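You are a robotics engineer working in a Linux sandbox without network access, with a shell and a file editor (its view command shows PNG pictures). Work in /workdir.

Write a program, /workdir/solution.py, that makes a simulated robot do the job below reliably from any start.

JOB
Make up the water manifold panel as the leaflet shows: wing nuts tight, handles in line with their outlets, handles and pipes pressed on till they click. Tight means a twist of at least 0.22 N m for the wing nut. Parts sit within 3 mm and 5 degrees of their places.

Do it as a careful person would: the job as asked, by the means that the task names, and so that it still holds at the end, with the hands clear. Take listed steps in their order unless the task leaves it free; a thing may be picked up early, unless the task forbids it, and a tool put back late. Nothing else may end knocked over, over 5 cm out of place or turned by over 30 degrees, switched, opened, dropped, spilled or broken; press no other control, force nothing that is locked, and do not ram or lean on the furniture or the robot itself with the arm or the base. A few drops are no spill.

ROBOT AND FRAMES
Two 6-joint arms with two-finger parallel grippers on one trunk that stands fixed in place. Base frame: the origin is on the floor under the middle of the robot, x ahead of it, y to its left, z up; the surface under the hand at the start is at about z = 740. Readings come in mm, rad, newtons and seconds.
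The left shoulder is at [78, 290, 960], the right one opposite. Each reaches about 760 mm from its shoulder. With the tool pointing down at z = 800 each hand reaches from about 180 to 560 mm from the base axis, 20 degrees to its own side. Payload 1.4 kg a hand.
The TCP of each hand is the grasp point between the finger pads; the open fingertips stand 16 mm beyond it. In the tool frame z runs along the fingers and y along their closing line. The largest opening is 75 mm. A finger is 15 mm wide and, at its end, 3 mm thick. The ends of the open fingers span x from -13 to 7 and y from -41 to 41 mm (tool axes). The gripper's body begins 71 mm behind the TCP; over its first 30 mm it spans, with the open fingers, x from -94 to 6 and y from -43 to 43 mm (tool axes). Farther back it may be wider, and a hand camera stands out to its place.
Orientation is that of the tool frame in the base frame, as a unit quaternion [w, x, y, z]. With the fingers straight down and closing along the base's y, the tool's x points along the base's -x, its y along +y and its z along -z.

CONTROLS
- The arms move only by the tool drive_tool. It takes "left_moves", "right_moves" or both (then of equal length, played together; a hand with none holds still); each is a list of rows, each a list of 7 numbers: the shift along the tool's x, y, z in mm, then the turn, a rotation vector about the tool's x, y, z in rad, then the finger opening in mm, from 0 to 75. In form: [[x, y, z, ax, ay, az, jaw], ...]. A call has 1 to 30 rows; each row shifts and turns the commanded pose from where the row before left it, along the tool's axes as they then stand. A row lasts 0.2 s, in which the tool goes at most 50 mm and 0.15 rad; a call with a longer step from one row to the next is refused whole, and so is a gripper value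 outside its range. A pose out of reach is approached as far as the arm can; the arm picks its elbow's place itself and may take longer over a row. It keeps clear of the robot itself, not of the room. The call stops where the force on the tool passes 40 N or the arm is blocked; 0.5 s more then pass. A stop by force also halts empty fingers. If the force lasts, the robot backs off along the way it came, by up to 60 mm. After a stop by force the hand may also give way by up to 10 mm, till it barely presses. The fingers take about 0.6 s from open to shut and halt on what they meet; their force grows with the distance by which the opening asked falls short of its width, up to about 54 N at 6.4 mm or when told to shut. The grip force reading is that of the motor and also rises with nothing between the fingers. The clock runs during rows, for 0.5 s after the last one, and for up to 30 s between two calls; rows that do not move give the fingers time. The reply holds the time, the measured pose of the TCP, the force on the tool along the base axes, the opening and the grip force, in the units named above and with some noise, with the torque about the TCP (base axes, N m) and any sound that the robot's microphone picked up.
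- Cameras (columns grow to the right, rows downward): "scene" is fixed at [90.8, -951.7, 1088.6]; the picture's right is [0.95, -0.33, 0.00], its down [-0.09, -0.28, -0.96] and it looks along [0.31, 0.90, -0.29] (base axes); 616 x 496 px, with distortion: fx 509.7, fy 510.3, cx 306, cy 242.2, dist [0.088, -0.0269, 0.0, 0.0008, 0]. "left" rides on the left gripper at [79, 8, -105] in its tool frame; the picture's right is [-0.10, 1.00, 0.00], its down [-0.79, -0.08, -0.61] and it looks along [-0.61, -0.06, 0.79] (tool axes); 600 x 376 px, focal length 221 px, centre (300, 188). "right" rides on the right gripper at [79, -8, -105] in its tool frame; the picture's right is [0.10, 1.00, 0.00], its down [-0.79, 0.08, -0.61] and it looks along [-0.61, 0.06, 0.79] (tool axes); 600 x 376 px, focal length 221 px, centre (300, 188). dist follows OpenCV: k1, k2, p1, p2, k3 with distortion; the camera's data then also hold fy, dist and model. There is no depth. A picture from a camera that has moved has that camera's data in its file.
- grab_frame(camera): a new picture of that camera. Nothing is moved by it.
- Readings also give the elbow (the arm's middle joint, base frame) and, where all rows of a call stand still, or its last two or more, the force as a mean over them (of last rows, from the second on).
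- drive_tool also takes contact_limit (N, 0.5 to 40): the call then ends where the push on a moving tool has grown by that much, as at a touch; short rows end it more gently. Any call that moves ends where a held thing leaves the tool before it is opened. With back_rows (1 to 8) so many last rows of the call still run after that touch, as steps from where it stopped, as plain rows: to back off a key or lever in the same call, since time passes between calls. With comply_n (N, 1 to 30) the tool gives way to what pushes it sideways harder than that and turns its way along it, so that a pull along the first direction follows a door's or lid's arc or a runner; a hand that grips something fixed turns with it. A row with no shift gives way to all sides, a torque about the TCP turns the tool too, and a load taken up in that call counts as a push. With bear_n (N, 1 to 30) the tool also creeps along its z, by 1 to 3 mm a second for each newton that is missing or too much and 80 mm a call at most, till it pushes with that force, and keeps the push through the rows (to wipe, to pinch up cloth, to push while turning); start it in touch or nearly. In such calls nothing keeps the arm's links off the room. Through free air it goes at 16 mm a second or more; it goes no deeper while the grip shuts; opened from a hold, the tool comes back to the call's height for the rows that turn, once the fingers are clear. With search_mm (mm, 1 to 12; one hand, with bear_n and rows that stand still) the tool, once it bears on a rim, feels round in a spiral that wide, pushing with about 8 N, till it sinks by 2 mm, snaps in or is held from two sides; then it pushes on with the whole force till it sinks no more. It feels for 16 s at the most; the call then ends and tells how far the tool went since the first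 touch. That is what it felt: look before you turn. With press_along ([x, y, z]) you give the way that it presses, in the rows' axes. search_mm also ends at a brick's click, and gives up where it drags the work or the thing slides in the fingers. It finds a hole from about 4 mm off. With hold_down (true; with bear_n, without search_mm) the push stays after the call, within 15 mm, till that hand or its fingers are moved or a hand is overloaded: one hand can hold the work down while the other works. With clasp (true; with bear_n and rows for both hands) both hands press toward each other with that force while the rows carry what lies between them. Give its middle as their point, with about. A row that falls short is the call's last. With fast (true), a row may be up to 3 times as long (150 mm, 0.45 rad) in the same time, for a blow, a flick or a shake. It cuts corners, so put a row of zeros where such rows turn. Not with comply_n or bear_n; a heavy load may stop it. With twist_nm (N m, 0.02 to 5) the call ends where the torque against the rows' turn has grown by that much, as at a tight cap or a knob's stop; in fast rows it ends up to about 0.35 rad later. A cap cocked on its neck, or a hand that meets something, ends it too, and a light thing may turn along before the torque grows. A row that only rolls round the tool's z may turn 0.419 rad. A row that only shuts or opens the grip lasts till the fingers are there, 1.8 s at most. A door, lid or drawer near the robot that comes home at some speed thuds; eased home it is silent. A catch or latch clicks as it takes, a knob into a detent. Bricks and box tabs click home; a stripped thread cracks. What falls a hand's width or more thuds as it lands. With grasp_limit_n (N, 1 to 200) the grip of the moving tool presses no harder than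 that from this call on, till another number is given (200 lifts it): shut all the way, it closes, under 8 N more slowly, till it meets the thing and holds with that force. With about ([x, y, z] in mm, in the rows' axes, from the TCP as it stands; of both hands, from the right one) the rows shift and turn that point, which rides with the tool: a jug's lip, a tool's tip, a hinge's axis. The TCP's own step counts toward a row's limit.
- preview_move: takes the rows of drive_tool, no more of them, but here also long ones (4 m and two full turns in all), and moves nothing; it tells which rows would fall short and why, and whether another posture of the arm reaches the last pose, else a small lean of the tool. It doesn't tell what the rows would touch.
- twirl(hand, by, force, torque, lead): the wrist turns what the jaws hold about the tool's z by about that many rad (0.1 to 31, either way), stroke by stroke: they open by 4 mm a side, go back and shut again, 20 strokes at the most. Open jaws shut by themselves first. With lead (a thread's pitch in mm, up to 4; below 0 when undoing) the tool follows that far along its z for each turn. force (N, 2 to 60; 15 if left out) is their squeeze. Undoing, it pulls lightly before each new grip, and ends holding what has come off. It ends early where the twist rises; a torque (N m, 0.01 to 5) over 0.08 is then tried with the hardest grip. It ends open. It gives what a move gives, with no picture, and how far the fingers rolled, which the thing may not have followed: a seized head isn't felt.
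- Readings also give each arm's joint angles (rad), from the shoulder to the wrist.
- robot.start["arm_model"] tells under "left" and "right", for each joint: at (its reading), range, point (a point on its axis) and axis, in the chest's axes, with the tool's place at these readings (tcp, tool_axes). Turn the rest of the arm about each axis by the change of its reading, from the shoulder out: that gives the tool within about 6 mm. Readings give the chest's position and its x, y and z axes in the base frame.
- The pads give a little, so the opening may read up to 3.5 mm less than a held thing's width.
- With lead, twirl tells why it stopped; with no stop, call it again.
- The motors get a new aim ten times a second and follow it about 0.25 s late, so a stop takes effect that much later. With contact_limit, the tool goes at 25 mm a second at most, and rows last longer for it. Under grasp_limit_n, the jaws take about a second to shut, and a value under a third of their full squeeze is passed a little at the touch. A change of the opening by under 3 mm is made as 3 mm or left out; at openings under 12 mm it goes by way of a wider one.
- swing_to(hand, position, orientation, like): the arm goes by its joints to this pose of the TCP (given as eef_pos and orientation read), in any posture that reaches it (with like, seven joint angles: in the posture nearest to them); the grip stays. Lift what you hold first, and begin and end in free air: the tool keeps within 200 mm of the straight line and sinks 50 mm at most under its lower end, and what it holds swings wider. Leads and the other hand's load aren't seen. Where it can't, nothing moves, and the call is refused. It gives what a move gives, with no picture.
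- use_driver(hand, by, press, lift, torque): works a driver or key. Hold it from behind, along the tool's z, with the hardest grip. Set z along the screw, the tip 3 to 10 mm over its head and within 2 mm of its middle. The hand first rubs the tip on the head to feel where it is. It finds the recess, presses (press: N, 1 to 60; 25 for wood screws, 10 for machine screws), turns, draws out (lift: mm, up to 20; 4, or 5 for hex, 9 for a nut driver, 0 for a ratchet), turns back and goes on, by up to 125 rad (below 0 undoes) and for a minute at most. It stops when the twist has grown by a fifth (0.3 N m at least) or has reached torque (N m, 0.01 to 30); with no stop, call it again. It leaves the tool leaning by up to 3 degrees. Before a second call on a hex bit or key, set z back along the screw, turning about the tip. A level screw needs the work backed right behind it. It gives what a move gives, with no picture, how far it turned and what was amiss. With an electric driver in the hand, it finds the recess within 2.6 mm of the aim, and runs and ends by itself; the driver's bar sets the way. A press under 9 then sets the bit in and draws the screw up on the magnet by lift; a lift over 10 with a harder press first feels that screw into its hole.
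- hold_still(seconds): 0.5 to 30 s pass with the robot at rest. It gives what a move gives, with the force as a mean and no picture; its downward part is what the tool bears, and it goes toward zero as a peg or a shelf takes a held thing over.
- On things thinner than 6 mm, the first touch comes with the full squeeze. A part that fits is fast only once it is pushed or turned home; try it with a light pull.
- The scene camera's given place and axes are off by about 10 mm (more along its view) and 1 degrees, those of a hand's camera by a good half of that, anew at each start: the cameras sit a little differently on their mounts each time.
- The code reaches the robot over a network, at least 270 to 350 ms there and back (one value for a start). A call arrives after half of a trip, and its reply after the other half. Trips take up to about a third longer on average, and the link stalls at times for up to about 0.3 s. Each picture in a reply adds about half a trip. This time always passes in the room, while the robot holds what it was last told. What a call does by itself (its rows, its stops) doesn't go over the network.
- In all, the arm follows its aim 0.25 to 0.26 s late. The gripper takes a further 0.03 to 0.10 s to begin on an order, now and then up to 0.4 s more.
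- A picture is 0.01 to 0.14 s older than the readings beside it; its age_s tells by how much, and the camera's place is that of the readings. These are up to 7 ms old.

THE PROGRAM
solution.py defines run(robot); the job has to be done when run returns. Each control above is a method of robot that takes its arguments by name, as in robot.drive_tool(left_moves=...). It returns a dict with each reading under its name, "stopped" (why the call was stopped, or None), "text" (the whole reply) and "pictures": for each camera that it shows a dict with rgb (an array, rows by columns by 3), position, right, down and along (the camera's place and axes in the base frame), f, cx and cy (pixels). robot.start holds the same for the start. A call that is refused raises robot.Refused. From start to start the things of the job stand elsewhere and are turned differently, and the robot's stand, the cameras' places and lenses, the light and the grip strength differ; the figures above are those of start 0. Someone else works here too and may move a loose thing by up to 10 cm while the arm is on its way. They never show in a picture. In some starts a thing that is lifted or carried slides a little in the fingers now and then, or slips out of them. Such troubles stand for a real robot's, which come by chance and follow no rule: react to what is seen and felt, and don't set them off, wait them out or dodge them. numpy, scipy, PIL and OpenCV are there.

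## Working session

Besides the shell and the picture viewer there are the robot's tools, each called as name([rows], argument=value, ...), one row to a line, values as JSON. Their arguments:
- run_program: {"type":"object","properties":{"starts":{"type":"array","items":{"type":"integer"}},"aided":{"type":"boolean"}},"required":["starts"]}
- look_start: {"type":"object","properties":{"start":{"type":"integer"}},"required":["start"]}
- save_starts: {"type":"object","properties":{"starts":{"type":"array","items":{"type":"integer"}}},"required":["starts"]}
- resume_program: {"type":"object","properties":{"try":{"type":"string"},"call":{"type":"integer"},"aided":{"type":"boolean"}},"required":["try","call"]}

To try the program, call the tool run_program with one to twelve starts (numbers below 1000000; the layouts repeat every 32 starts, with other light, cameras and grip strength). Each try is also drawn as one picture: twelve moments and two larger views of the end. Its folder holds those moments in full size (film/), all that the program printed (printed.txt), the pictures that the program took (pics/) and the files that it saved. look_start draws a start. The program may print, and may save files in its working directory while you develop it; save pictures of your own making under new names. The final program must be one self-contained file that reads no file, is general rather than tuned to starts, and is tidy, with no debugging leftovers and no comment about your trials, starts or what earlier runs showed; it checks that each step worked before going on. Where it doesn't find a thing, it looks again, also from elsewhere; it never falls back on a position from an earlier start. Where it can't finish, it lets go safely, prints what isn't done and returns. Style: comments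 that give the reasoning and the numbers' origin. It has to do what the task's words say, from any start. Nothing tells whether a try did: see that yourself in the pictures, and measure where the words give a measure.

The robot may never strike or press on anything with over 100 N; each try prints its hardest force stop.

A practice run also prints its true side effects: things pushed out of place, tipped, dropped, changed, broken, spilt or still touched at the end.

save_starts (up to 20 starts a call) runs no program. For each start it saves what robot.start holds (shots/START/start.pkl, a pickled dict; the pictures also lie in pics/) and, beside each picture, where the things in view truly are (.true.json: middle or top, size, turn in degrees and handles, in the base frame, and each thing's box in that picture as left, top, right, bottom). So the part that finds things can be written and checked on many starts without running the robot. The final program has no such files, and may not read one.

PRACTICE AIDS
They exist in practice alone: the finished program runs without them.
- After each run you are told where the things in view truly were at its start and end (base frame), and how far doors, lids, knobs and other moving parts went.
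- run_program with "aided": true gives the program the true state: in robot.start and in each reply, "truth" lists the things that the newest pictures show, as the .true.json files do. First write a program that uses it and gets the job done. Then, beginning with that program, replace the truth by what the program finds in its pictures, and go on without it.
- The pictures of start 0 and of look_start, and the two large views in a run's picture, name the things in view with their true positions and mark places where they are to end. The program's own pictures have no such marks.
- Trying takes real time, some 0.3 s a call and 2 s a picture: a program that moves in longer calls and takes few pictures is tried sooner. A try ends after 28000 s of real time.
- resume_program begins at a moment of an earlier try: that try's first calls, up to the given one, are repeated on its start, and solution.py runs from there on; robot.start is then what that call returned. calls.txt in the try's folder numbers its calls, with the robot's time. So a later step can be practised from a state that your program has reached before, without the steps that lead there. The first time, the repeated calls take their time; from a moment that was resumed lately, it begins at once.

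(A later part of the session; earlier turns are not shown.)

```bash
cd /workdir; cat src/world.py
```

```text
# ---------------------------------------------------------------- where things are

def adjoint(T):
    """Turns a small motion (turn, shift) in T's own axes into one about the base's origin."""
    A = np.zeros((6, 6))
    A[:3, :3] = A[3:, 3:] = T[:3, :3]
    A[3:, :3] = np.cross(np.eye(3), T[:3, 3]) @ T[:3, :3]
    return A


def nudge(step):
    return pose(rot(step[:3]), step[3:])


def spread(up, yaw, tilt, level, height):
    """The covariance of a pose, from its deviations about and along an axis and across it."""
    along = np.outer(up, up)
    across = np.eye(3) - along
    return block_diag(yaw ** 2 * along + tilt ** 2 * across, height ** 2 * along + level ** 2 * across)


def scatter(cov, count):
    scale = np.sqrt(np.diag(cov).clip(1e-18))
    size, axes = np.linalg.eigh(cov / np.outer(scale, scale))
    return DICE.normal(size=(count, len(cov))) * np.sqrt(size.clip(0)) @ axes.T * scale


class Thing:
    """A rigid body whose pose is kept relative to its carrier: the room, another thing or a hand."""

    def __init__(self, world, name, shape, size=6, rough=False):
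        self.world, self.name, self.shape, self.rough = world, name, shape, rough
        self.local, self.carrier = None, None
        self.misses = 0   # in how many pictures in a row it was not where I thought
        self.slot = world.allot(self, size)

    @property
    def T(self):
        return self.local if self.carrier is None else self.carrier.T @ self.local

    def shift(self, step):
        if len(step) and self.local is not None:
            self.local = self.local @ nudge(step)

    def jacobian(self):
        J = np.zeros((6, len(self.world.P))) if self.carrier is None else self.carrier.jacobian()
        if self.slot.stop > self.slot.start:
            J[:, self.slot] = adjoint(self.T)
        return J

    def put(self, T, cov, carrier=None):
        """Starts the estimate afresh at this pose in the base frame."""
        self.carrier, self.local = carrier, T if carrier is None else inv(carrier.T) @ T
        P = self.world.P
        P[self.slot] = P[:, self.slot] = 0
        P[self.slot, self.slot] = cov

    def loosen(self, cov):
        self.world.P[self.slot, self.slot] += cov


class Ghost:
    """A shape at a pose relative to a thing, outside the filter."""
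    rough = False

    def __init__(self, shape, local, carrier):
        self.shape, self.local, self.carrier = shape, local, carrier

    @property
    def T(self):
        return self.carrier.T @ self.local


class Limb:
    """An arm as it truly stands: the readings, corrected by what its pictures have shown.

    The errors are the base's pose, each joint's zero and give under weight, a passing
    error in each joint that fades as the arm moves on, and the camera's seat."""
    BASE, ZERO, GIVE, PLAY, MOUNT = (slice(i, i + 6) for i in range(0, 30, 6))
    USUAL = np.r_[0, -0.015, 0, 0, 0, 0, np.zeros(6), 0, 0.001, 0.001, 0.008, 0.015, 0.005, np.zeros(12)]
    SIGMA = np.r_[[0.015] * 3, [6] * 3, [0.03] * 6, 0, 0.001, 0.002, 0.008, 0.01, 0.01,
                  0.0015, 0.0015, 0.0015, 0.003, 0.003, 0.003, [0.008] * 3, [5.5] * 3]
    MASSES = 1.5, 1.0, 0.5, 0.4, 0.7   # kg, upper arm to gripper, as is usual for such an arm

    def __init__(self, world, start, hand):
        self.world, self.hand = world, hand
        self.chain = Chain(start, hand)
        self.mount = inv(self.chain.home) @ camera_pose(start['pictures'][hand])
        self.slot = world.allot(self, 30)
        self.play = slice(self.slot.start + self.PLAY.start, self.slot.start + self.PLAY.stop)
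        self.error = self.USUAL.copy()
        world.P[self.slot, self.slot] = np.diag(self.SIGMA ** 2)
        self.q = self.q_seen = self.chain.at.copy()
        self.load, self._T, self.balance = 0.0, None, np.ones(3, "f4")
        self.opening = np.inf
        self.fingers, self.palm = Thing(world, 'fingers', None, 0), Thing(world, 'palm', palm_shape(), 0, rough=True)
        for part in self.fingers, self.palm:
            part.carrier, part.local = self, np.eye(4)
        self.set(self.q, start[hand + '_opening'])

    def set(self, q, opening=None):
        self.q, self._T = np.array(q), None
        if opening is not None and abs(opening - self.opening) > 0.05:
            self.opening, self.fingers.shape = opening, fingers_shape(max(opening, 0))

    def shift(self, step):
        self.error, self._T = self.error + step, None

    def _joints(self, q):
        F = np.array(self.chain.frames(q))
        points = np.einsum('jab,jb->ja', F[:, :3, :3], self.chain.point) + F[:, :3, 3]
        return points, np.einsum('jab,jb->ja', F[:, :3, :3], self.chain.axis), F[-1] @ self.chain.home

    def _torques(self, q):
        """What gravity puts on each joint, in N m."""
        p, axes, T = self._joints(q)
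        centres = np.array([(p[1] + p[2]) / 2, (p[2] + p[3]) / 2, p[4], p[5], carry(T, np.array([[-40, 0, -95]]))[0], T[:3, 3]])
        weight = np.array([*self.MASSES, self.load])[:, None] * -9.81e-3 * UP
        return np.array([np.cross(centres[max(j - 1, 0):] - p[j], weight[max(j - 1, 0):]).sum(0) @ axes[j] for j in range(6)])

    def _bend(self, q):
        return self.error[self.ZERO] + self.error[self.PLAY] + self.error[self.GIVE] * self._torques(q)

    def _base(self):
        foot = pose(None, self.chain.point[0])
        return foot @ nudge(self.error[self.BASE]) @ inv(foot)

    def true(self, q):
        return self._base() @ self.chain.fk(q + self._bend(q))

    def reading(self, T):
        """The joint readings at which the tool truly has this pose."""
        true = self.chain.ik(inv(self._base()) @ T)[0]
        return true - self._bend(true - self._bend(true))

    def room(self, T):
        """How far from the joints' limits these true poses are, in rad."""
        true, _ = self.chain.ik(inv(self._base()) @ T)
        q = true - self._bend(self.q)
        limits = np.minimum(q - self.chain.lo, self.chain.hi - q).min(-1)
        # A nearly straight elbow cannot be placed finely, and what reach is left goes with the square of its bend.
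        return np.minimum(limits, ((q[..., 2] - self.chain.zero[2]) ** 2 - 0.38 ** 2) / 2)

    @property
    def T(self):
        if self._T is None:
            self._T = self.true(self.q)
        return self._T

    @property
    def lens(self):
        return self.mount @ nudge(self.error[self.MOUNT])

    @property
    def camera(self):
        return self.T @ self.lens

    def jacobian(self, camera=False):
        p, axes, _ = self._joints(self.q + self._bend(self.q))
        joints = adjoint(self._base()) @ np.hstack([axes, np.cross(p, axes)]).T
        J = np.zeros((6, len(self.world.P)))
        J[:, self.slot] = np.hstack([adjoint(self._base() @ pose(None, self.chain.point[0])), joints,
                                     joints * self._torques(self.q), joints, adjoint(self.camera) * camera])
        return J

    def loosen(self, times):
        self.world.P[self.play, self.play] += np.diag((times * self.SIGMA[self.PLAY]) ** 2)

    def age(self):
        """Lets the passing error fade by the way that the arm has gone since the last picture."""
        keep = 0.95 * np.exp(-np.linalg.norm(self.q - self.q_seen) / 0.5)
        self.q_seen = self.q.copy()
        self.world.P[self.play] *= keep
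        self.world.P[:, self.play] *= keep
        self.loosen(np.sqrt(1 - keep ** 2))
        self.error[self.PLAY] *= keep
        self._T = None


def camera_pose(picture):
    axes = np.array([picture['right'], picture['down'], picture['along']]).T
    return pose(Rot.from_matrix(axes).as_matrix(), picture['position'])


# The tint of each stuff (red against green, yellow against blue) and how far it strays.
TINTS = {RED: (0.35, 0.23, 0.13, 0.13), BLUE: (-0.09, -0.28, 0.06, 0.11), WOOD: (0.08, 0.17, 0.04, 0.055),
         MAT: (-0.01, 0.035, 0.03, 0.05), GREY: (0.02, 0.045, 0.035, 0.05), STEEL: (0.03, 0.05, 0.06, 0.09),
         BRASS: (0.12, 0.32, 0.09, 0.12), BLACK: (0.015, 0.04, 0.04, 0.055), HAND: (0.01, 0.01, 0.09, 0.12)}


def tint(rgb):
    r, g, b = np.moveaxis(np.asarray(rgb, 'f4'), -1, 0)
    total = r + g + b + 12   # the 12 calms the grain in the darkest pixels
    return np.stack([(r - g) / total, (r + g - 2 * b) / total / 3 ** 0.5], -1)


def gloom(rgb):
    """From 0 to 1: how far a pixel may be black stuff whatever its tint, as that mirrors what is near."""
    return 1 / (1 + (rgb.sum(-1, keepdims=True) / 150) ** 2)


class View:
    """One picture of a hand's camera."""

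    def __init__(self, limb, picture):
        self.limb, self.rgb = limb, np.ascontiguousarray(picture['rgb'][..., :3])
        self.f = picture['f']
        self.centre = np.array([picture['cx'], picture['cy']]) - 0.5   # pixel centres lie on whole numbers
        self.size = np.array(self.rgb.shape[1::-1])
        self.report = {}   # for each thing the share of its edges that were matched, and their length
        self.light = 250   # the sum of the mat's three colours; about this, where no mat is in sight

    @property
    def floats(self):
        return self.rgb.astype('f4')

    def anchor(self, thing):
        """Keeps the camera's pose relative to a thing, so that it follows later corrections."""
        self.ground, self.local = thing, inv(thing.T) @ self.limb.camera
        self.fingers = [Ghost(part.shape, inv(thing.T) @ part.T, thing) for part in (self.limb.fingers, self.limb.palm)]

    @property
    def camera(self):
        return self.ground.T @ self.local

    def share(self, *things):
        """The matched share of these things' edges, or None where too little of them is in sight."""
        seen = np.array([self.report[t] for t in things if t in self.report]).reshape(-1, 2)
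        return np.average(seen[:, 0], weights=seen[:, 1]) if seen[:, 1].sum() > 25 else None

    def project(self, p):
        return p[..., :2] / np.maximum(p[..., 2:], 1) * self.f + self.centre

    def rays(self, uv):
        return unit(np.concatenate([(uv - self.centre) / self.f, np.ones(uv.shape[:-1] + (1,))], -1))

    def inside(self, uv, margin=2):
        return ((uv >= margin) & (uv <= self.size - 1 - margin)).all(-1)


def cast(things, eye, rays):
    """Distance, stuff, normal and index of the thing that each ray meets first."""
    depth, stuff = np.full(len(rays), np.inf), np.zeros(len(rays), int)
    normal, which = np.zeros_like(rays), np.full(len(rays), -1)
    for k, thing in enumerate(things):
        T = thing.T
        d, s, n = thing.shape.cast((eye - T[:3, 3]) @ T[:3, :3], rays @ T[:3, :3])
        first = d < depth
        depth[first], stuff[first], normal[first], which[first] = d[first], s[first], n[first] @ T[:3, :3].T, k
    return depth, stuff, normal, which


class Edges:
    """The things' edges as a camera should see them, and the edges near them in its picture."""

    def __init__(self, view, things, reach):
        C, scenery = view.limb.camera, things + [t for t in view.limb.world.things() if t not in things]
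        found = []
        for k, thing in enumerate(things):
            M = inv(C) @ thing.T
            e = thing.shape.edges[thing.shape.outline(inv(M)[:3, 3])]
            p = carry(M, e[:, 0])
            uv = view.project(p)
            run = view.project(p + e[:, 1] @ M[:3, :3].T) - uv
            found.append(np.c_[np.full(len(p), k), p, uv, run][(p[:, 2] > 25) & view.inside(uv, 3)])
        a = np.vstack(found)
        length = np.linalg.norm(a[:, 6:], axis=1) + 1e-9
        n = a[:, [7, 6]] * [1, -1] / length[:, None]
        uv = a[:, 4:6]
        rays = view.rays(np.vstack([uv, uv - 0.9 * n, uv + 0.9 * n])) @ C[:3, :3].T
        depth, stuff, normal, which = cast(scenery, C[:3, 3], rays)
        stuff, normal, which = stuff.reshape(3, -1), normal.reshape(3, -1, 3), which.reshape(3, -1)
        border = (stuff[1] != stuff[2]) | (which[1] != which[2]) & (stuff[1] != HAND)
        crease = ~border & ((normal[1] * normal[2]).sum(1) < 0.5) & (stuff[1] != HAND)
        keep = (depth[:len(a)] > np.linalg.norm(a[:, 1:4], axis=1) - 0.5) & (border | crease)
        keep &= (which[1:] == a[:, 0]).any(0) & ~np.array([t.rough for t in scenery] + [False])[which[1:]].any(0)
        self.which, self.uv, self.n = a[keep, 0].astype(int), uv[keep], n[keep]
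        # Neighbours closer than 2.5 pixels tell the same. Creases are rounded and count less, but for
        # the black bars': those are their clearest edges, and easily taken for their outline.
        self.stuff, self.sharp = stuff[1:, keep], (border | (stuff[1] == BLACK))[keep]
        self.weight = np.minimum(length[keep] / 2.5, 1) * np.where(self.sharp, 1, 0.2)
        p = a[keep, 1:4]
        pull = np.c_[self.n, -(self.n * p[:, :2]).sum(1) / p[:, 2]] * view.f / p[:, 2:] @ C[:3, :3].T
        self.points = carry(C, p)
        self.J = np.c_[np.cross(self.points, pull), pull]   # pixels across the edge for a motion about the origin
        if len(p):
            self._search(view, reach)

    def _search(self, view, reach):
        t = np.arange(-np.ceil(reach) - 3, np.ceil(reach) + 3.1, 0.5)
        at = (self.uv[:, None] + self.n[:, None] * t[:, None]).astype('f4')
        line = cv2.remap(view.floats, at, None, cv2.INTER_CUBIC, borderMode=cv2.BORDER_REPLICATE).clip(0)
        slope = np.linalg.norm(gaussian_filter1d(line, 1.3, 1, order=1), axis=2) * 2
        smooth = gaussian_filter1d(line, 1.3, 1)
        tints = tint(smooth * view.limb.balance)
        left, mid, right = slope[:, 4:-6], slope[:, 5:-5], slope[:, 6:-4]
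        self.offset = t[5:-5] + (0.25 * (left - right) / np.minimum(left + right - 2 * mid, -1e-3)).clip(-0.3, 0.3)
        # An edge counts by its contrast, and by how well the colours 2 pixels to either side suit the model.
        faint = 2.5 + 0.025 * smooth[:, 5:-5].sum(2)
        self.score = ((mid >= left) & (mid > right)) * mid ** 2 / (mid ** 2 + faint ** 2)
        table = np.array([TINTS.get(s, (0, 0, 9, 9)) for s in range(HAND + 1)], 'f4')
        sides, usual = (tints[:, 1:-9], tints[:, 9:-1]), table[self.stuff][:, :, None]
        wanted = (usual[1] - usual[0])[..., :2] * (usual[..., 2:] < 1).all(0)
        size = (wanted ** 2).sum(2) + 1e-9
        dark = gloom(smooth)
        for seen, own, toward, stuff, dim in zip(sides, usual, (wanted, -wanted), self.stuff, (dark[:, 1:-9], dark[:, 9:-1])):
            off = (seen - own[..., :2]) * (1 - dim * (stuff == BLACK)[:, None, None])
            off -= toward * ((off * toward).sum(2) / size).clip(0, 0.35)[..., None]   # colour bleeds over an edge
            self.score *= (0.08 + np.exp(-0.5 * ((off / own[..., 2:]) ** 2).sum(2))).clip(0, 0.5) / 0.5
        darker = (self.stuff[0] == HAND) * 1. - (self.stuff[1] == HAND)   # the fingers are darker than most things
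        self.score *= np.where(darker[:, None] * (smooth[:, 9:-1] - smooth[:, 1:-9]).sum(2) < 0, 0.3, 1)
        share = ((sides[1] - sides[0]) * wanted).sum(2) / size
        self.score *= np.where(size > 0.01, (share * 3.5).clip(0.03, 1), 1)

    def pick(self, expected, width):
        """Each sample's best edge within about this width of where it is expected, and its score."""
        vote = self.score * np.exp(-0.5 * ((self.offset - expected[:, None]) / width[:, None]) ** 2)
        best = np.arange(len(vote)), vote.argmax(1)
        return self.offset[best], self.score[best]

    def trial(self, rows, mean, cov, doubt):
        """The motion that puts most samples on edges, by ever narrower random trials, and that share."""
        J, middle = self.J[rows], self.score.shape[1] // 2
        x, width = mean + scatter(cov, int(min(500 * doubt, 5000))), min(0.6 * doubt, 3.5)
        while True:
            table = gaussian_filter1d(maximum_filter1d(self.score[rows], 2 * int(width * 1.3) + 1, 1), width, 1)
            table[:, [0, -1]] = 0
            at = np.rint(2 * x @ J.T + middle).astype(int).clip(0, 2 * middle)
            share = table[np.arange(len(J)), at] @ self.weight[rows] / self.weight[rows].sum()
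            x = x[np.argsort(-share)[:50]]
            if width < 0.9:
                return x[0], share.max()
            near = np.linalg.solve(np.eye(6) + cov @ J.T @ J * 6 / len(J) / width ** 2, cov)
            x, width = np.vstack([x, np.repeat(x, 30, 0) + scatter(near, 1500)]), width * 0.75


class World:
    """One Kalman filter over the errors of both arms and the poses of all things."""

    def __init__(self):
        self.P, self.members = np.zeros((0, 0)), []

    def allot(self, member, size):
        self.members.append(member)
        self.P = np.pad(self.P, (0, size))
        return slice(len(self.P) - size, len(self.P))

    def things(self):
        return [m for m in self.members if isinstance(m, Thing) and m.local is not None]

    def shift(self, step):
        for member in self.members:
            member.shift(step[member.slot])

    def save(self):
        return self.P.copy(), [m.error.copy() if isinstance(m, Limb) else m.local for m in self.members]

    def restore(self, saved):
        self.P = saved[0].copy()
        for member, state in zip(self.members, saved[1]):
            if isinstance(member, Limb):
                member.shift(state - member.error)
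            else:
                member.local = state

    def _solve(self, H, b):
        used = np.nonzero(H.any(0))[0]
        gain = self.P[:, used] @ np.linalg.inv(np.eye(len(used)) + H[np.ix_(used, used)] @ self.P[np.ix_(used, used)])
        return gain @ b[used], gain @ H[np.ix_(used, used)] @ self.P[used]

    def measure(self, J, miss, sigma):
        """A plain update: rows J of the state miss what was measured by so much."""
        step, gained = self._solve(J.T @ J / sigma ** 2, J.T @ miss / sigma ** 2)
        self.shift(step)
        self.P -= (gained + gained.T) / 2

    def _guess(self, edges, groups):
        """A first estimate for the fit: the things are tried in turn, the largest first."""
        P, estimate = self.P.copy(), np.zeros(len(self.P))
        for thing, rows, A in sorted(groups, key=lambda group: -edges.weight[group[1]].sum()):
            rows = np.nonzero(rows & edges.sharp)[0]
            rows = rows[::len(rows) // 150 + 1]
            mean, cov, J = A @ estimate, A @ P @ A.T, edges.J[rows]
            doubt = np.sqrt(((J @ cov) * J).sum() / max(len(rows), 1))
            if doubt > 0.8 and len(rows) > 12:
                motion, share = edges.trial(rows, mean, cov, doubt)
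                if share > 0.3:
                    H = 12 * J.T @ J / len(rows)
                    gain = P @ A.T @ np.linalg.solve(H @ cov + np.eye(6), H)
                    estimate, P = estimate + gain @ (motion - mean), P - gain @ A @ P
        return estimate

    def fit(self, view, things, rounds=2, reach=18):
        """Fits the things' edges to a picture; returns each one's matched share and edge length."""
        limb = view.limb
        total, gained, width, report = np.zeros(len(self.P)), 0 * self.P, 3.5, {}
        for turn in range(rounds):
            edges = Edges(view, things, 3 if turn else reach)
            if not len(edges.uv):
                break
            lens = limb.jacobian(camera=True)
            groups = [(things[k], edges.which == k, things[k].jacobian() - lens) for k in np.unique(edges.which)]
            estimate = total if turn else self._guess(edges, groups)
            doubt, expected = np.zeros((2, len(edges.uv)))
            for thing, rows, A in groups:
                doubt[rows] = ((edges.J[rows] @ (A @ self.P @ A.T)) * edges.J[rows]).sum(1)
                expected[rows] = edges.J[rows] @ (A @ (estimate - total))
            doubt = 1 + 2 * np.sqrt(doubt.clip(0))
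            for _ in range(4):
                near = np.minimum(doubt, width)
                offset, score = edges.pick(expected, near)
                weight = edges.weight * score / (1 + (2 * (offset - expected) / near) ** 2) ** 2 / 0.5 ** 2
                weight *= edges.sharp | (near < 2)
                H, b = np.zeros_like(self.P), np.zeros(len(self.P))
                for thing, rows, A in groups:
                    JW = edges.J[rows].T * weight[rows]
                    info = JW @ edges.J[rows]
                    soft = np.linalg.inv(np.eye(6) + info @ self._shared(edges.points[rows], view))
                    H += A.T @ soft @ info @ A
                    b += A.T @ soft @ JW @ offset[rows]
                estimate, gained = self._solve(H, b + H @ total)
                for thing, rows, A in groups:
                    expected[rows] = edges.J[rows] @ (A @ (estimate - total))
                width = max(width * 0.85, 1.2)
            self.shift(estimate - total)
            total = estimate
            offset, score = edges.pick(expected, np.ones(len(expected)))
            good = np.minimum(score * 2, 1) * (abs(offset - expected) < 1)
            report = {thing: (np.average(good[rows], weights=edges.weight[rows]), edges.weight[rows].sum() * 2.5)
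                      for thing, rows, A in groups}
        self.P -= (gained + gained.T) / 2
        return report

    def even_out(self, view):
        """Sets the camera's white balance so that the mat has its usual tint."""
        uv = np.mgrid[10:view.size[0]:12, 5:view.size[1]:12].reshape(2, -1).T
        C = view.limb.camera
        mat = uv[cast(self.things(), C[:3, 3], view.rays(uv) @ C[:3, :3].T)[1] == MAT]
        if len(mat) > 40:
            rgb = view.floats[mat[:, 1], mat[:, 0]] + 4
            view.light = np.median(rgb.sum(1))
            gains = np.array([0.34, 0.35, 0.31]) / np.median(rgb / rgb.sum(1, keepdims=True), 0)
            view.limb.balance += 0.4 * (gains.clip(0.85, 1.15) - view.limb.balance).astype('f4')

    @staticmethod
    def _shared(points, view):
        """The error that all edges of a thing share in one picture (blur, light, my models): 0.25 pixel."""
        middle = points.mean(0)
        sight = middle - view.limb.camera[:3, 3]
        mm = 0.25 * np.linalg.norm(sight) / view.f
        size = points.std(0).sum() * 1.5 + 3
        A = adjoint(pose(None, middle))
        deep = max(mm * np.linalg.norm(sight) / size, mm)
        return A @ spread(unit(sight), 0.5 * mm / size, mm / size, mm, deep) @ A.T
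```

```bash
cd /workdir; cat src/arm.py; cat tools/lg.py; cat tools/summ.py; cat tools/tr.sh
```

```text
# ---------------------------------------------------------------- moving

class Trouble(Exception):
    """A step did not work; the message says how."""


class Slipped(Trouble):
    """What the hand held is gone."""


def tool(azimuth, lean, roll=0):
    """The fingers lean from straight down toward the azimuth, and the hand is rolled about them."""
    return spin(UP, azimuth) @ spin([0, -1, 0], lean) @ spin(UP, roll) @ DOWN


def poses(R, p):
    T = np.zeros(np.broadcast_shapes(R.shape[:-2], np.shape(p)[:-1]) + (4, 4))
    T[..., :3, :3], T[..., :3, 3], T[..., 3, 3] = R, p, 1
    return T


def moved(T, shift):
    return poses(T[..., :3, :3], T[..., :3, 3] + shift)


def backed(T, way):
    return moved(T, -way * T[..., :3, 2])


def apart(A, B):
    """The distance and the angle between two poses."""
    return np.linalg.norm(A[:3, 3] - B[:3, 3]), np.linalg.norm(rotvec(A[:3, :3].T @ B[:3, :3]))


def blend(A, B, shares):
    v = rotvec(A[:3, :3].T @ B[:3, :3])
    return [pose(A[:3, :3] @ rot(v * t), A[:3, 3] + (B[:3, 3] - A[:3, 3]) * t) for t in shares]


def between(A, B, step, turn):
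    """Poses from A to B; the last steps shrink, since a joint that stops from speed overshoots by chance."""
    distance, angle = apart(A, B)
    rows, steps = max(distance / step, angle / turn), [min(1.5 / step, 1)]
    while sum(steps) < rows:
        steps.append(min(steps[-1] * 1.7, 1))
    return blend(A, B, np.cumsum(steps[::-1]) / sum(steps))


class Arm(Limb):
    """Poses given to it are true ones; its aim is the pose last commanded, in the readings' terms."""
    # By how much the aim may lead each joint before it turns, in rad, by the readings. The elbow's
    # sign is opposite so that, in a tremor, it takes back most of what the shoulder moves the hand.
    FRICTION = np.array([3.5, 9, -10, 12, 12, 14]) / 1000
    SOFT = np.array([3, 2.8, 2.2, 55, 47, 45]) / 1000   # rad by which each joint lags for a N m, likewise
    TREMOR = np.array([3, -2.8, 2.5, -2.1, 1.7, -1.4, 1.1, -0.9, 0])
    CLEAR = 10   # mm that a travelling hand keeps beyond its margins, as it trails and cuts corners

    def __init__(self, world, robot, hand):
        super().__init__(world, robot.start, hand)
        self.robot, self.side = robot, 1 if hand == 'left' else -1
        self.aim, self.jaw = read_pose(robot.start, hand), 75.0
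        self.other, self.reply, self.sounds = None, robot.start, ''
        self.hold(None)
        self.rest = np.array([-1.05, -0.2, 1.9, 1.35, np.pi / 2, 0])   # hand down, out at its own side

    @property
    def read(self):
        return self.chain.fk(self.q)

    @property
    def lead(self):
        return self.chain.ik(self.aim)[0] - self.q

    @property
    def column(self):
        return self.chain.point[0], self.T[:3, 3]

    @property
    def parked(self):
        return self.chain.point[0], self.chain.fk(self.rest)[:3, 3]

    @property
    def force(self):
        return np.linalg.norm(self.reply.get(self.hand + '_mean force', self.reply[self.hand + '_force']))

    def hold(self, part):
        self.held, self.trim = part, 0
        self.bear(0)

    def bear(self, push):
        """From now on the tool is to push straight down with so many N: that counts as a load below zero."""
        self.load, self._T = (self.held.kind.mass if self.held else 0) - push / 9.81, None

    def sag(self, q):
        """By how much the aim must lead each joint to bear the load."""
        p, axes, T = self._joints(q)
        point = carry(T @ self.held.local, self.held.shape.middle[None]) if self.held else T[:3, 3]
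        return self.trim + self.SOFT * (np.cross(point - p, 9.81e-3 * self.load * UP) * axes).sum(1)

    def _note(self, reply):
        self.sounds += str(reply.get('heard', ''))
        for arm in self, self.other:
            arm.reply = reply
            arm.set(arm.chain.ik(read_pose(reply, arm.hand))[0], reply[arm.hand + '_opening'])
        return reply['stopped']

    def _call(self, rows, **how):
        return self._note(self.robot.drive_tool(**{self.hand + '_moves': [[*map(float, row), self.jaw] for row in rows]}, **how))

    def take_aim(self):
        """Names the aim outright, where the tool stands: rows only add to it, and a stop leaves it unknown."""
        aim = self.chain.fk(self.q + self.sag(self.q))
        with suppress(self.robot.Refused):
            self._note(self.robot.swing_to(hand=self.hand, position=aim[:3, 3].tolist(), like=self.reply[self.hand + '_joint angles'],
                                           orientation=np.roll(Rot.from_matrix(aim[:3, :3]).as_quat(), 1).tolist()))
            self.aim = aim

    def drive(self, aims, rest=0, **how):
        """Runs through these aims and rests; returns why it was stopped, if it was."""
        rows, reached = [], [self.aim]
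        for a, b in zip([self.aim, *aims], aims):   # a row may go 50 mm and 0.15 rad
            for aim in blend(a, b, np.linspace(0, 1, int(max(np.divide(apart(a, b), (49, 0.149)))) + 2)[1:]):
                step = inv(reached[-1]) @ aim   # the robot takes a row to 0.1 mm; the next one makes up the rest
                rows.append(np.r_[step[:3, 3].round(1), rotvec(step[:3, :3]).round(4)])
                reached.append(reached[-1] @ nudge(np.roll(rows[-1], 3)))
        rows += [np.zeros(6)] * rest
        for first in range(0, len(rows), 30):
            stopped = self._call(rows[first:first + 30], **how)
            self.aim = reached[:first + 31][-1]
            if stopped:   # the arm falls back to where it was stopped, and about there lies its new aim
                self._call(np.zeros((2, 6)))
                self.aim = self.read
            if self.held is not None and self.jaw == 0 and self.opening < 0.6 * self.held.width - 2:
                raise Slipped('the %s slipped out of the fingers' % self.held.name)
            if stopped:
                return stopped

    def grip(self, opening):
        self.jaw = float(np.clip(opening, 0, 75))
        self.drive([], 2)

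    def line(self, T, step=10, rest=1, **how):
        """Goes straight to a pose, keeping the lead that the aim has over the soft joints."""
        return self.drive(between(self.aim, self.chain.fk(self.reading(T) + self.lead), step, 0.1), rest, **how)

    def follow(self, way, **how):
        """Moves along a curve from where it stands; the aim leads each joint by its friction, so that it keeps to it."""
        q = np.array([self.q] + [self.reading(T) for T in way])
        leads = 0.8 * abs(self.FRICTION) * np.tanh(np.gradient(q, axis=0) / 0.004)
        leads[0] *= 0.5
        return self.drive(self.chain.fk(q + leads), 1, **how)

    def relax(self):
        """Takes the aim back to where the tool is, so that it no longer pushes."""
        T = self.T
        self.bear(0)
        q = self.reading(T)
        if abs((self.q + self.lead - q) / self.FRICTION).max() > 1:
            self.drive(between(self.aim, self.chain.fk(q), 12, 0.1), 1)

    def settle(self, T, shake=3):
        """Goes to a pose exactly: a dying tremor of the aim leaves each joint in the middle of its friction."""
        q = self.reading(T)
        goal = self.chain.fk(q + self.sag(q))
        way = between(self.aim, goal, 6, 0.09) + [goal] * 4
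        tremor = np.r_[np.zeros(max(len(way) - len(self.TREMOR), 0)), self.TREMOR.clip(-shake, shake)]
        q = self.chain.ik(np.array(way + [goal] * (len(tremor) - len(way))))[0]
        stopped = self.drive(self.chain.fk(q + np.outer(tremor, self.FRICTION)))
        if stopped:
            raise Trouble('the %s arm was %s' % (self.hand, stopped))

    def line_up(self, T, shake=2.5):
        """Settles in free air till the joints happen to stop right, and learns how a heavy load drags on them."""
        for _ in range(4):
            self.settle(T, shake)
            self.trim += 0.6 * (self.reading(T) - self.q) * (self.load > 0)
            if np.less(apart(self.T, T), (1.3, 0.017)).all():
                break

    def headroom(self, T, relief):
        """How far the forearm and the wrist's motor, 58 mm across, stay beyond 12 mm over all that is there."""
        F = [self._base() @ F for F in self.chain.frames(self.chain.ik(inv(self._base()) @ T)[0])[2:4]]
        (elbow, joint, motor), (pitch, swing) = self.chain.point[2:5], self.chain.axis[3:5]
        outward = swing * np.sign(swing @ (motor - joint))
        forearm = carry(F[0], joint + np.outer([-0.1, 0, 0.1, 0.2, 0.35], elbow - joint))
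        motor = carry(F[1], motor + np.array([(a, b, c) for a in (0, 32) for b in (-15, 15) for c in (-15, 15)]) @ [outward, pitch, np.cross(pitch, swing)])
        return np.minimum((forearm[..., 2] - relief.top(forearm, -2)).min(1) - 50, (motor[..., 2] - relief.top(motor, -1)).min(1) - 27)

    def reaches(self, T, relief):
        """The room to the joints' limits at these poses; below 0 also where the arm comes too low,
        or where the fingers' roots, which the robot reckons as wide open, come near its stand."""
        room = self.room(T)
        roots = carry(inv(self._base()) @ T, np.array([(x, y, -62) for x in (-92, 6) for y in (-68, 68)]))
        room[(roots[..., ::2] < np.add(relief.STAND, 5)).all(2).any(1)] = -1
        near = np.nonzero(room > 0)[0]
        room[near[self.headroom(T[near], relief) < 0]] = -1
        return room

    def clearance(self, T, relief):
        """How far the arm and what it holds stay beyond their margins at each of these poses."""
        clear = (relief.gap(carry(T.astype('f4'), skin(max(self.opening, self.jaw))), 1) - SKIN_MARGIN).min(1)
        if self.held is not None:
            clear = np.minimum(clear, relief.gap(carry(T @ self.held.local, self.held.shape.points), 1).min(1) - 2)
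        return np.minimum(clear, self.headroom(T, relief) + 5)

    def way_out(self, q, relief):
        """Joint angles along the straight line by which the hand gets from q into free air: back, or up with a load."""
        T, way = self.true(q), np.arange(0, 80, 3)
        T = moved(T, np.outer(way, -T[:3, 2] if self.held is None else UP))
        clear, room = self.clearance(T, relief), self.room(T)
        able = np.cumprod((clear > min(clear[0], 3) - 1.5) & (room > min(room[0], 0.03) - 0.01))
        last = np.where(able, clear.clip(None, self.CLEAR) - way / 50, -99).argmax()
        return self.chain.ik(inv(self._base()) @ T[:last + 1])[0] - self._bend(q)

    def way_to(self, q, relief):
        """A free way to q in three legs: out, across by the joints with the shoulder raised as needed, and in.

        Returns the joint angles along it and the share of full speed at each, or None."""
        out, into = self.way_out(self.q, relief), self.way_out(q, relief)[::-1]
        t, ways = np.linspace(0, 1, 121)[:, None], []
        for lift, early in [(0, 0)] + [(lift, early) for lift in (0.06, 0.15, 0.3, 0.5) for early in (0, 0.15)]:
            along = np.clip((t - early) / (1 - 2 * early), 0, 1)
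            way = out[-1] + (into[0] - out[-1]) * along
            way[:, 1] -= lift * np.sin(np.pi * np.minimum(np.minimum(t, 1 - t) * 2, 0.5))[:, 0]
            T = self._base() @ self.chain.fk(way + self._bend(self.q) * (1 - along) + self._bend(q) * along)
            clear = self.clearance(T, relief)
            ends, gone = clear[[0, -1]], np.linalg.norm(T[:, None, :3, 3] - T[[0, -1], :3, 3], axis=2)
            if (clear > (np.minimum(ends, 3) - 1.5 + gone / 20).min(1).clip(None, 4)).all():
                spare = (clear - (ends - 1.5 + gone / 3).min(1).clip(None, self.CLEAR)).min()
                ways.append((spare - lift, way, clear))
                if spare >= 0:
                    break
        if ways:
            _, way, clear = max(ways, key=lambda way: way[0])
            pace = np.r_[[0.25] * len(out), np.interp(clear, [3, self.CLEAR + 2], [0.3, 1]), [0.25] * len(into)]
            return np.vstack([out, way, into]), pace

    def go(self, T, relief, rest=3):
        """Takes the hand through free air to a pose."""
        self.take_aim()
        q = self.reading(T)
        plan = self.way_to(q, relief)
        if plan is None:
            raise Trouble('no free way for the %s arm' % self.hand)
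        way, pace = plan
        A = self.chain.fk(way)
        turns = np.arccos(np.clip((np.einsum('nij,nij->n', A[1:, :3, :3], A[:-1, :3, :3]) - 1) / 2, -1, 1))
        steps = np.r_[0, np.maximum(np.linalg.norm(np.diff(A[:, :3, 3], axis=0), axis=1) / 36, turns / 0.13)] + 1e-6
        gone = np.cumsum(steps)   # in rows at full speed; the pace takes about three rows to change
        rows = np.cumsum(steps / (pace + 0.45 * abs(gone - gone[:, None])).min(1))
        way += self.lead + np.outer(gone / gone[-1], self.sag(q) - self.lead)
        at = np.linspace(0, rows[-1], int(rows[-1]) + 2)[1:]
        stopped = self.drive(self.chain.fk(np.array([np.interp(at, rows, joint) for joint in way.T]).T), rest)
        # Friction alone reads up to about 15 N; more than that, with the aim well ahead, is a touch.
        if self.force > 17 and abs((self.lead - self.sag(q)) / self.FRICTION).max() > 2.5:
            self.relax()
            stopped = 'it touched something'
        if stopped or apart(self.T, T)[0] > 25:
            raise Trouble('the %s arm fell short: %s' % (self.hand, stopped))

    def picture(self):
        """A picture at rest. It goes with fresh readings, as its own given place strays from them by up to 3 mm."""
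        self.drive([], 1)
        reply = self.robot.grab_frame(camera=self.hand)
        self.sounds += str(reply.get('heard', ''))
        self.age()
        return View(self, reply['pictures'][self.hand])
import sys,os,glob,json; os.chdir('/workdir'); sys.path.insert(0,'tools')
for f in 'head kin solid shapes world find space arm plan work hands job'.split():
    if os.path.exists(f'src/{f}.py'): exec(compile(open(f'src/{f}.py').read(),f'src/{f}.py','exec'))
exec(open('exp/debug.py').read())
from crops import grid
def say(*a): print(*a)
class Run:
    def __init__(s,name):
        s.dir=(glob.glob(f'runs/{name}')+glob.glob(f'runs/{name}*'))[0]; s.L=pickle.load(open(s.dir+'/log.pkl','rb')); s.start=s.L['start']; s._b=None
        s.pics=[c[0] for c in s.L['calls'] if c[1]=='grab_frame']; s.files=sorted((f for f in glob.glob(s.dir+'/pics/*.png') if not os.path.basename(f).startswith('000')),key=lambda f:int(os.path.basename(f).split('_')[0]))[-len(s.pics):]
    @property
    def b(s):
        if s._b is None: s._b=globals().get('Job',Lookout)(s)
        return s._b
    def picture(s,call):
        f=s.files[s.pics.index(call)]; p=json.load(open(f[:-4]+'.json')); p['rgb']=cv2.imread(f)[...,::-1]; return p
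    def view(s,i):
        e=s.L['views'][i]; import copy; restore(s.b,copy.deepcopy(e)); a=s.b.arms[e['hand']=='right']; v=View(a,s.picture(e["call"])); v.anchor(s.b.panel if s.b.tray.local is None else s.b.tray); return v
    def show(s,i,z=3,crop=(170,40,430,230),dots=True):
        v=s.view(i); im=overlay(s.b.world,v,z,crop=crop,dots=dots); cv2.putText(im,str(i),(3,18),0,.6,(255,255,0),2); return im
def overlay(w,v,s=3,things=None,crop=None,dots=True):
    things=things or [t for t in w.things() if t.name!='palm']
    e=Edges(v,things,3); im=cv2.resize(v.rgb[...,::-1],None,fx=s,fy=s,interpolation=cv2.INTER_CUBIC)
    im=(255*(im/255)**.75).astype('u1')
    if len(e.uv) and dots:
        o,sc=e.pick(np.zeros(len(e.uv)),np.ones(len(e.uv)))
        for u,a,b in zip(e.uv,o,sc): cv2.circle(im,tuple(((u+.5)*s).astype(int)),0 if s<3 else 1,(255,0,255) if abs(a)>1 else (0,255,0) if b>.3 else (0,255,255),-1)
    if crop: im=im[int(crop[1]*s):int(crop[3]*s),int(crop[0]*s):int(crop[2]*s)]
    return im[::-1,::-1].copy()
if __name__=='__main__':
    r=Run(sys.argv[1]); I=eval(sys.argv[2]); k=eval('dict(%s)'%(sys.argv[3] if len(sys.argv)>3 else '')); n=k.pop('n',2)
    cv2.imwrite('view/a.png',grid([r.show(i,**k) for i in I],n))
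import glob,re,sys
for d in sorted(glob.glob('runs/%s*'%sys.argv[1])):
    print(d); cur=None
    def out():
        if cur and cur['route']: print(' ',cur['n'],cur['name'],'|'.join(cur['route']),'downs',cur['down'],'push',cur['push'],*cur['end'],'%ds'%(t-cur['t']))
    for l in open(d+'/trace.txt'):
        m=re.match(r'\[(\d+) (\d+)s\] (.*)',l)
        if not m: continue
        n,t,s=int(m[1]),int(m[2]),m[3]
        if s.startswith('STEP'): out(); cur=dict(n=n,t=t,name=''.join(w[:3] for w in s.split()[2:]),route=[],down=0,push='',end=[])
        elif s.startswith('ROUTE'):
            r=re.search(r'tilt (\d+) cost (\S+) (\w)\w+ w (\d+)\S+ d (\d+)\S* lean \[ *(\S+)\. +(\S+)\.\]',s); cur['route'].append('t%s c%s %s w%s d%s %s>%s'%r.groups())
        elif s.startswith(' down') and ' t' in s: cur['down']+=1
        elif s.startswith(' press'):
            r=re.search(r'push (\S+) F \[(.*)\]',s); F=eval(r[2]); cur['push']='%s/F%.0f,%.0f'%(r[1],F[2],(F[0]**2+F[1]**2)**.5)
        elif s.startswith(('HOME','SEEN')): cur['end'].append(re.sub(r'.*(y\S+) (?:true-est.*yaw (\S+) .*|true\?)',r'\1(\2)',s)[:14])
        elif s.startswith('PRINT') and cur: cur['end'].append(s[6:70])
    out()
#!/bin/sh
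# tr.sh run from to [width] [grep -v pattern]
awk -v a=$2 -v b=$3 '{n=substr($1,2)+0} n>=a&&n<=b' /workdir/runs/$1/trace.txt | grep -v "${5:-zzzz}" | sed 's/^\[\([0-9]*\) [0-9]*s\] */\1 /; s/  */ /g; s/true-est/te/' | cut -c1-${4:-150}
```

```bash
cd /workdir; cat exp/full.py; cat exp/debug.py; grep -n "palm" src/*.py
```

```text
_print = print; SEAT = [None]; NSTEP = [0]; TROUBLES = []
def rel(b, part):
    """truth of the part in the true panel's frame (middle), yaw and tilt"""
    T = b.robot.truth or []; P = [t for t in T if 'panel' in t['name']]
    if P: b.true_panel = P[0]
    if not hasattr(b, 'true_panel'): return ''
    P = b.true_panel; words = part.name.split(); c = [t for t in T if all(w in t['name'] for w in words)]
    if not c: return ''
    R = spin(UP, np.radians(P['yaw'] + 90)); mine = carry(inv(b.panel.T), part.middle[None])[0]
    f = lambda t: (np.array(t['centre']) - [*P['centre'][:2], 772]) @ R
    t = min(c, key=lambda t: np.linalg.norm(f(t) - mine))
    return 'true-est %s yaw %d tilt %d' % ((f(t) - mine).round(1), (t['yaw'] - P['yaw'] + 90) % 180 - 90, t['tilt']) if np.linalg.norm(f(t) - mine) < 30 else 'true?'
def ms(b, part, seat): s, t, y = b.miss(part, seat); return '%s t%.1f y%.1f' % (s.round(1), t, y)
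def job_hooks():
    global print
    def print(*a):
        say('PRINT', *a); TROUBLES.append(' '.join(map(str, a)).replace('Trouble: ', '')[:70])
    NOTE.append(lambda b, arm: (ms(b, arm.held, SEAT[0]) + ' ' + rel(b, arm.held)) if arm.held is not None and SEAT[0] is not None else rel(b, WATCH[0] or arm.held) if WATCH[0] or arm.held else '')
    @hook(Job, 'attempt')
    def _(f, b, step, *a):
        say('STEP', step.__name__, *[getattr(x, 'name', '') for x in a[:1]]); ok = f(b, step, *a)
        if ok and step.__name__ != 'park': NSTEP[0] += 1; mark(b, '%02d' % NSTEP[0])
        dump()
        if len(TROUBLES) >= MOST[0] or os.path.exists('/workdir/STOP') or os.path.exists('STOP'): raise KeyboardInterrupt
        return ok
    @hook(Hands, 'route')
    def _(f, b, part, *a):
        t = time.time(); r = f(b, part, *a)
        say('ROUTE', part.name, part.middle.round(), 'tilt %.0f cost %.1f' % (np.degrees(np.arccos(part.T[2, 2].clip(-1, 1))), r.cost), r.arm.hand, 'w', part.kind.width[r.way], 'd', part.kind.depth[r.way], 'lean', np.degrees([lean_of(part.T @ r.pick), lean_of(r.target @ r.hold)]).round(), 'goal', r.goal, r.target[:3, 3].round(), '%.0fs' % (time.time() - t)); return r
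    @hook(Hands, 'shove')
    def _(f, b, part): say('SHOVE', part.name, part.middle.round()); f(b, part); say('SHOVED', part.middle.round())
    @hook(Hands, 'take')
    def _(f, b, r): SEAT[0] = None; ROUTE[0] = r; f(b, r); ROUTE[0] = None
    @hook(Arm, 'grip')
    def _(f, a, o):
        r = ROUTE[0]; e = err(a.T, r.part.T @ r.pick) if r and o == 0 else None; f(a, o)
        if e is not None: say(' grip', e, a.opening)
    @hook(Hands, 'offer')
    def _(f, b, arm, seat, mouth): SEAT[0] = seat; f(b, arm, seat, mouth)
    @hook(Arm, 'settle')
    def _(f, a, T, shake=3):
        f(a, T, shake)
        if shake < 2: say(' down' if shake else ' press', ms(BENCH[0], a.held, SEAT[0]) if SEAT[0] is not None and a.held else err(a.T, T), 'push %.0f' % (((a.held.kind.mass if a.held else 0) - a.load) * 9.81), 'F', a.reply.get(a.hand + '_mean force', a.reply[a.hand + '_force']), a.sounds)
        else: say(' settle', a.hand[0], err(a.T, T), 'lead', ((a.lead - a.sag(a.q)) * 1000).round(), *(['trim', (a.trim * np.ones(6) * 1000).round()] if a.load > 0 else []))
    @hook(Arm, 'take_aim')
    def _(f, a):
        T, t = a.T, a.reply['time']; f(a)
        if apart(T, a.T)[0] > 3 or a.reply['time'] == t: say(' AIM moved', err(a.T, T), a.reply['time'] - t)
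    @hook(Job, 'check')
    def _(f, b, part, seat, *a): say('CHECK', part.name, ms(b, part, seat), rel(b, part)); f(b, part, seat, *a)
    @hook(Job, 'plan_stroke')
    def _(f, b, nut, snug):
        p = f(b, nut, snug); PLAN[0] = '%s w%.0f d%.0f lean %.0f plan %.2f' % (p[0].hand[0], nut.kind.width[p[1]], nut.kind.depth[p[1]], np.degrees(lean_of(nut.T @ p[2])), p[3][-1]); return p
    @hook(Job, 'stroke')
    def _(f, b, nut, snug):
        FOLLOW[0] = ''; out = f(b, nut, snug); say('STROKE', PLAN[0], out, 'z %.1f' % (inv(b.panel.T) @ nut.T)[2, 3], FOLLOW[0]); return out
    @hook(Arm, 'follow')
    def _(f, a, way, **how):
        out = f(a, way, **how); FOLLOW[0] += ' %.0fN/%.2f' % (np.linalg.norm(a.reply[a.hand + '_force']), a.reply[a.hand + '_ft_torque'][2]); return out
MOST = [14]; RESUME = [None]; ROUTE = [None]; PLAN = [None]; FOLLOW = ['']
MORE.append(job_hooks)
def experiment(robot):
    try:
        if RESUME[0]: NSTEP[0] = int(RESUME[0][-6:-4]); resumed(robot, RESUME[0], Job).build()
        else: RUN(robot)
    except KeyboardInterrupt: _print('ABORTED')
    finally: _print(len(TROUBLES) - 1, 'troubles:', '; '.join(TROUBLES[:6] + TROUBLES[6:][-2:]))

# ---- development only
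import pickle, time, os, sys, traceback, copy
np.set_printoptions(suppress=True, linewidth=200, precision=2)
LOG = dict(views=[], calls=[]); T0 = time.time(); NCALL = [0]; VERBOSE = [0]; START = [None]; BENCH = [None]
def say(*a):
    s = '[%d %.0fs] ' % (NCALL[0], time.time() - T0) + ' '.join(str(x) for x in a)
    open('trace.txt', 'a').write(s + '\n')
def err(A, B):
    return np.r_[A[:3, 3] - B[:3, 3], np.degrees(rotvec(A[:3, :3] @ B[:3, :3].T))].round(1)
class Spy:
    def __init__(s, r): s.r = r; s.start = r.start; s.Refused = r.Refused; s.truth = r.start.get('truth')
    def __getattr__(s, n):
        f = getattr(s.r, n)
        def g(**k):
            NCALL[0] += 1; out = f(**k)
            if out.get('truth'): s.truth = out['truth']
            LOG['calls'].append((NCALL[0], n, k, {a: b for a, b in out.items() if a not in ('pictures', 'text')}))
            if n != 'grab_frame':
                h = k.get('hand') or ('left' if 'left_moves' in k else 'right')
                extra = [l for l in out['text'].split('\n') if not l.startswith(('time', 'left', 'right', 'chest', 'stopped')) and 'so far' not in l]
                if VERBOSE[0] or out['stopped'] or extra:
                    say('   ', len(k.get(h + '_moves', [])), {a: b for a, b in k.items() if 'moves' not in a}, out.get(h + '_eef_pos'), 'F', out.get(h + '_mean force', out.get(h + '_force')), 'M', out.get(h + '_ft_torque'), 'o', out.get(h + '_opening'), (out['stopped'] or '')[:80], extra or '')
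            return out
        return g
def state(b):
    m = b.world.members
    return dict(P=b.world.P.copy(), m=[{k: (('ref', m.index(v)) if any(v is x for x in m) else v) for k, v in t.__dict__.items()
        if k in ('local', 'carrier', 'error', 'q', 'q_seen', 'load', 'balance', 'aim', 'jaw', 'held', 'mount', 'seat', 'opening', 'way', 'width', 'baulks', 'stops', 'presses', 'home', 'trim', 'misses', 'tight', 'stalls')} for t in m], leaflet=b.leaflet.local.copy())
def restore(b, s):
    if 'leaflet' in s: b.leaflet.local = s['leaflet']
    m = b.world.members; b.world.P = s['P'].copy() if 'P' in s else b.world.P
    for t, d in zip(m, s['m']):
        for k, v in d.items():
            if k not in ('opening',): setattr(t, k, m[v[1]] if isinstance(v, tuple) and len(v) and isinstance(v[0], str) and v[0] == 'ref' else v)
        if 'opening' in d: t.set(t.q, d['opening'])
def mark(b, name):
    say('MARK', name); pickle.dump(dict(state(b), call=NCALL[0], start=START[0]), open('mark_%s.pkl' % name, 'wb'))
def short(t): return ''.join(w[:3] for w in t.name.split()[:2])
def hook(cls, name):
    def deco(g):
        f = getattr(cls, name); setattr(cls, name, lambda s, *a, **k: g(f, s, *a, **k))
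    return deco
def log_view(b, v):
    st = state(b); del st['P']; LOG['views'].append(dict(copy.deepcopy(st), call=NCALL[0], hand=v.limb.hand, report={b.world.members.index(t): r for t, r in v.report.items()})); v.index = len(LOG['views']) - 1
def hooks():
    @hook(Lookout, '__init__')
    def _(f, b, robot): f(b, robot); BENCH[0] = b
    @hook(View, 'anchor')
    def _(f, v, thing):
        f(v, thing); b = BENCH[0]; log_view(b, v); arm = v.limb
        say(' look', v.index, arm.hand[0], ' '.join('%s %.2f' % (short(t), q) for t, (q, n) in v.report.items() if n > 25 and (q < .45 and t.name != 'fingers' or t is arm.held or t is b.panel or t is WATCH[0])), *[f(b, arm) for f in NOTE])
    @hook(Lookout, 'look')
    def _(f, b, arm, watch=None, *a, **k): WATCH[0] = watch; return f(b, arm, watch, *a, **k)
    @hook(Search, 'share')
    def _(f, s, T):
        q = f(s, T); say(' search', s.kind.name, s.point.round(), '->', carry(T, s.kind.shape.middle[None])[0].round(), 'tilt %.0f' % np.degrees(np.arccos(T[2, 2].clip(-1, 1))), '%.2f' % q); return q
    for name in MORE: name()
WATCH = [None]; MORE = []; NOTE = []
def dump(): LOG['start'] = START[0]; pickle.dump(LOG, open('log.pkl', 'wb'))
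RUN = run
def run(robot):
    r = Spy(robot); START[0] = robot.start; hooks()
    try: experiment(r)
    except Exception: print(traceback.format_exc()[-300:]); say(traceback.format_exc())
    dump(); print('calls', NCALL[0], 'secs', round(time.time() - T0), 'cpu', round(time.process_time()))
def resumed(robot, path, cls):
    s = pickle.load(open(path, 'rb')); now = robot.start; robot.start = START[0] = s['start']; b = cls(robot); restore(b, s); NCALL[0] = s['call']; b.surveyed = True
    return b
def truth(b, word, near):
    c = [t for t in b.robot.truth or [] if word in t['name']]
    if not c: return None
    t = min(c, key=lambda t: np.linalg.norm(np.array(t['centre']) - near)); return t['centre'], t['yaw'], t['tilt']
src/shapes.py:112:def palm_shape():
src/world.py:98:        self.fingers, self.palm = Thing(world, 'fingers', None, 0), Thing(world, 'palm', palm_shape(), 0, rough=True)
src/world.py:99:        for part in self.fingers, self.palm:
src/world.py:222:        self.fingers = [Ghost(part.shape, inv(thing.T) @ part.T, thing) for part in (self.limb.fingers, self.limb.palm)]
```

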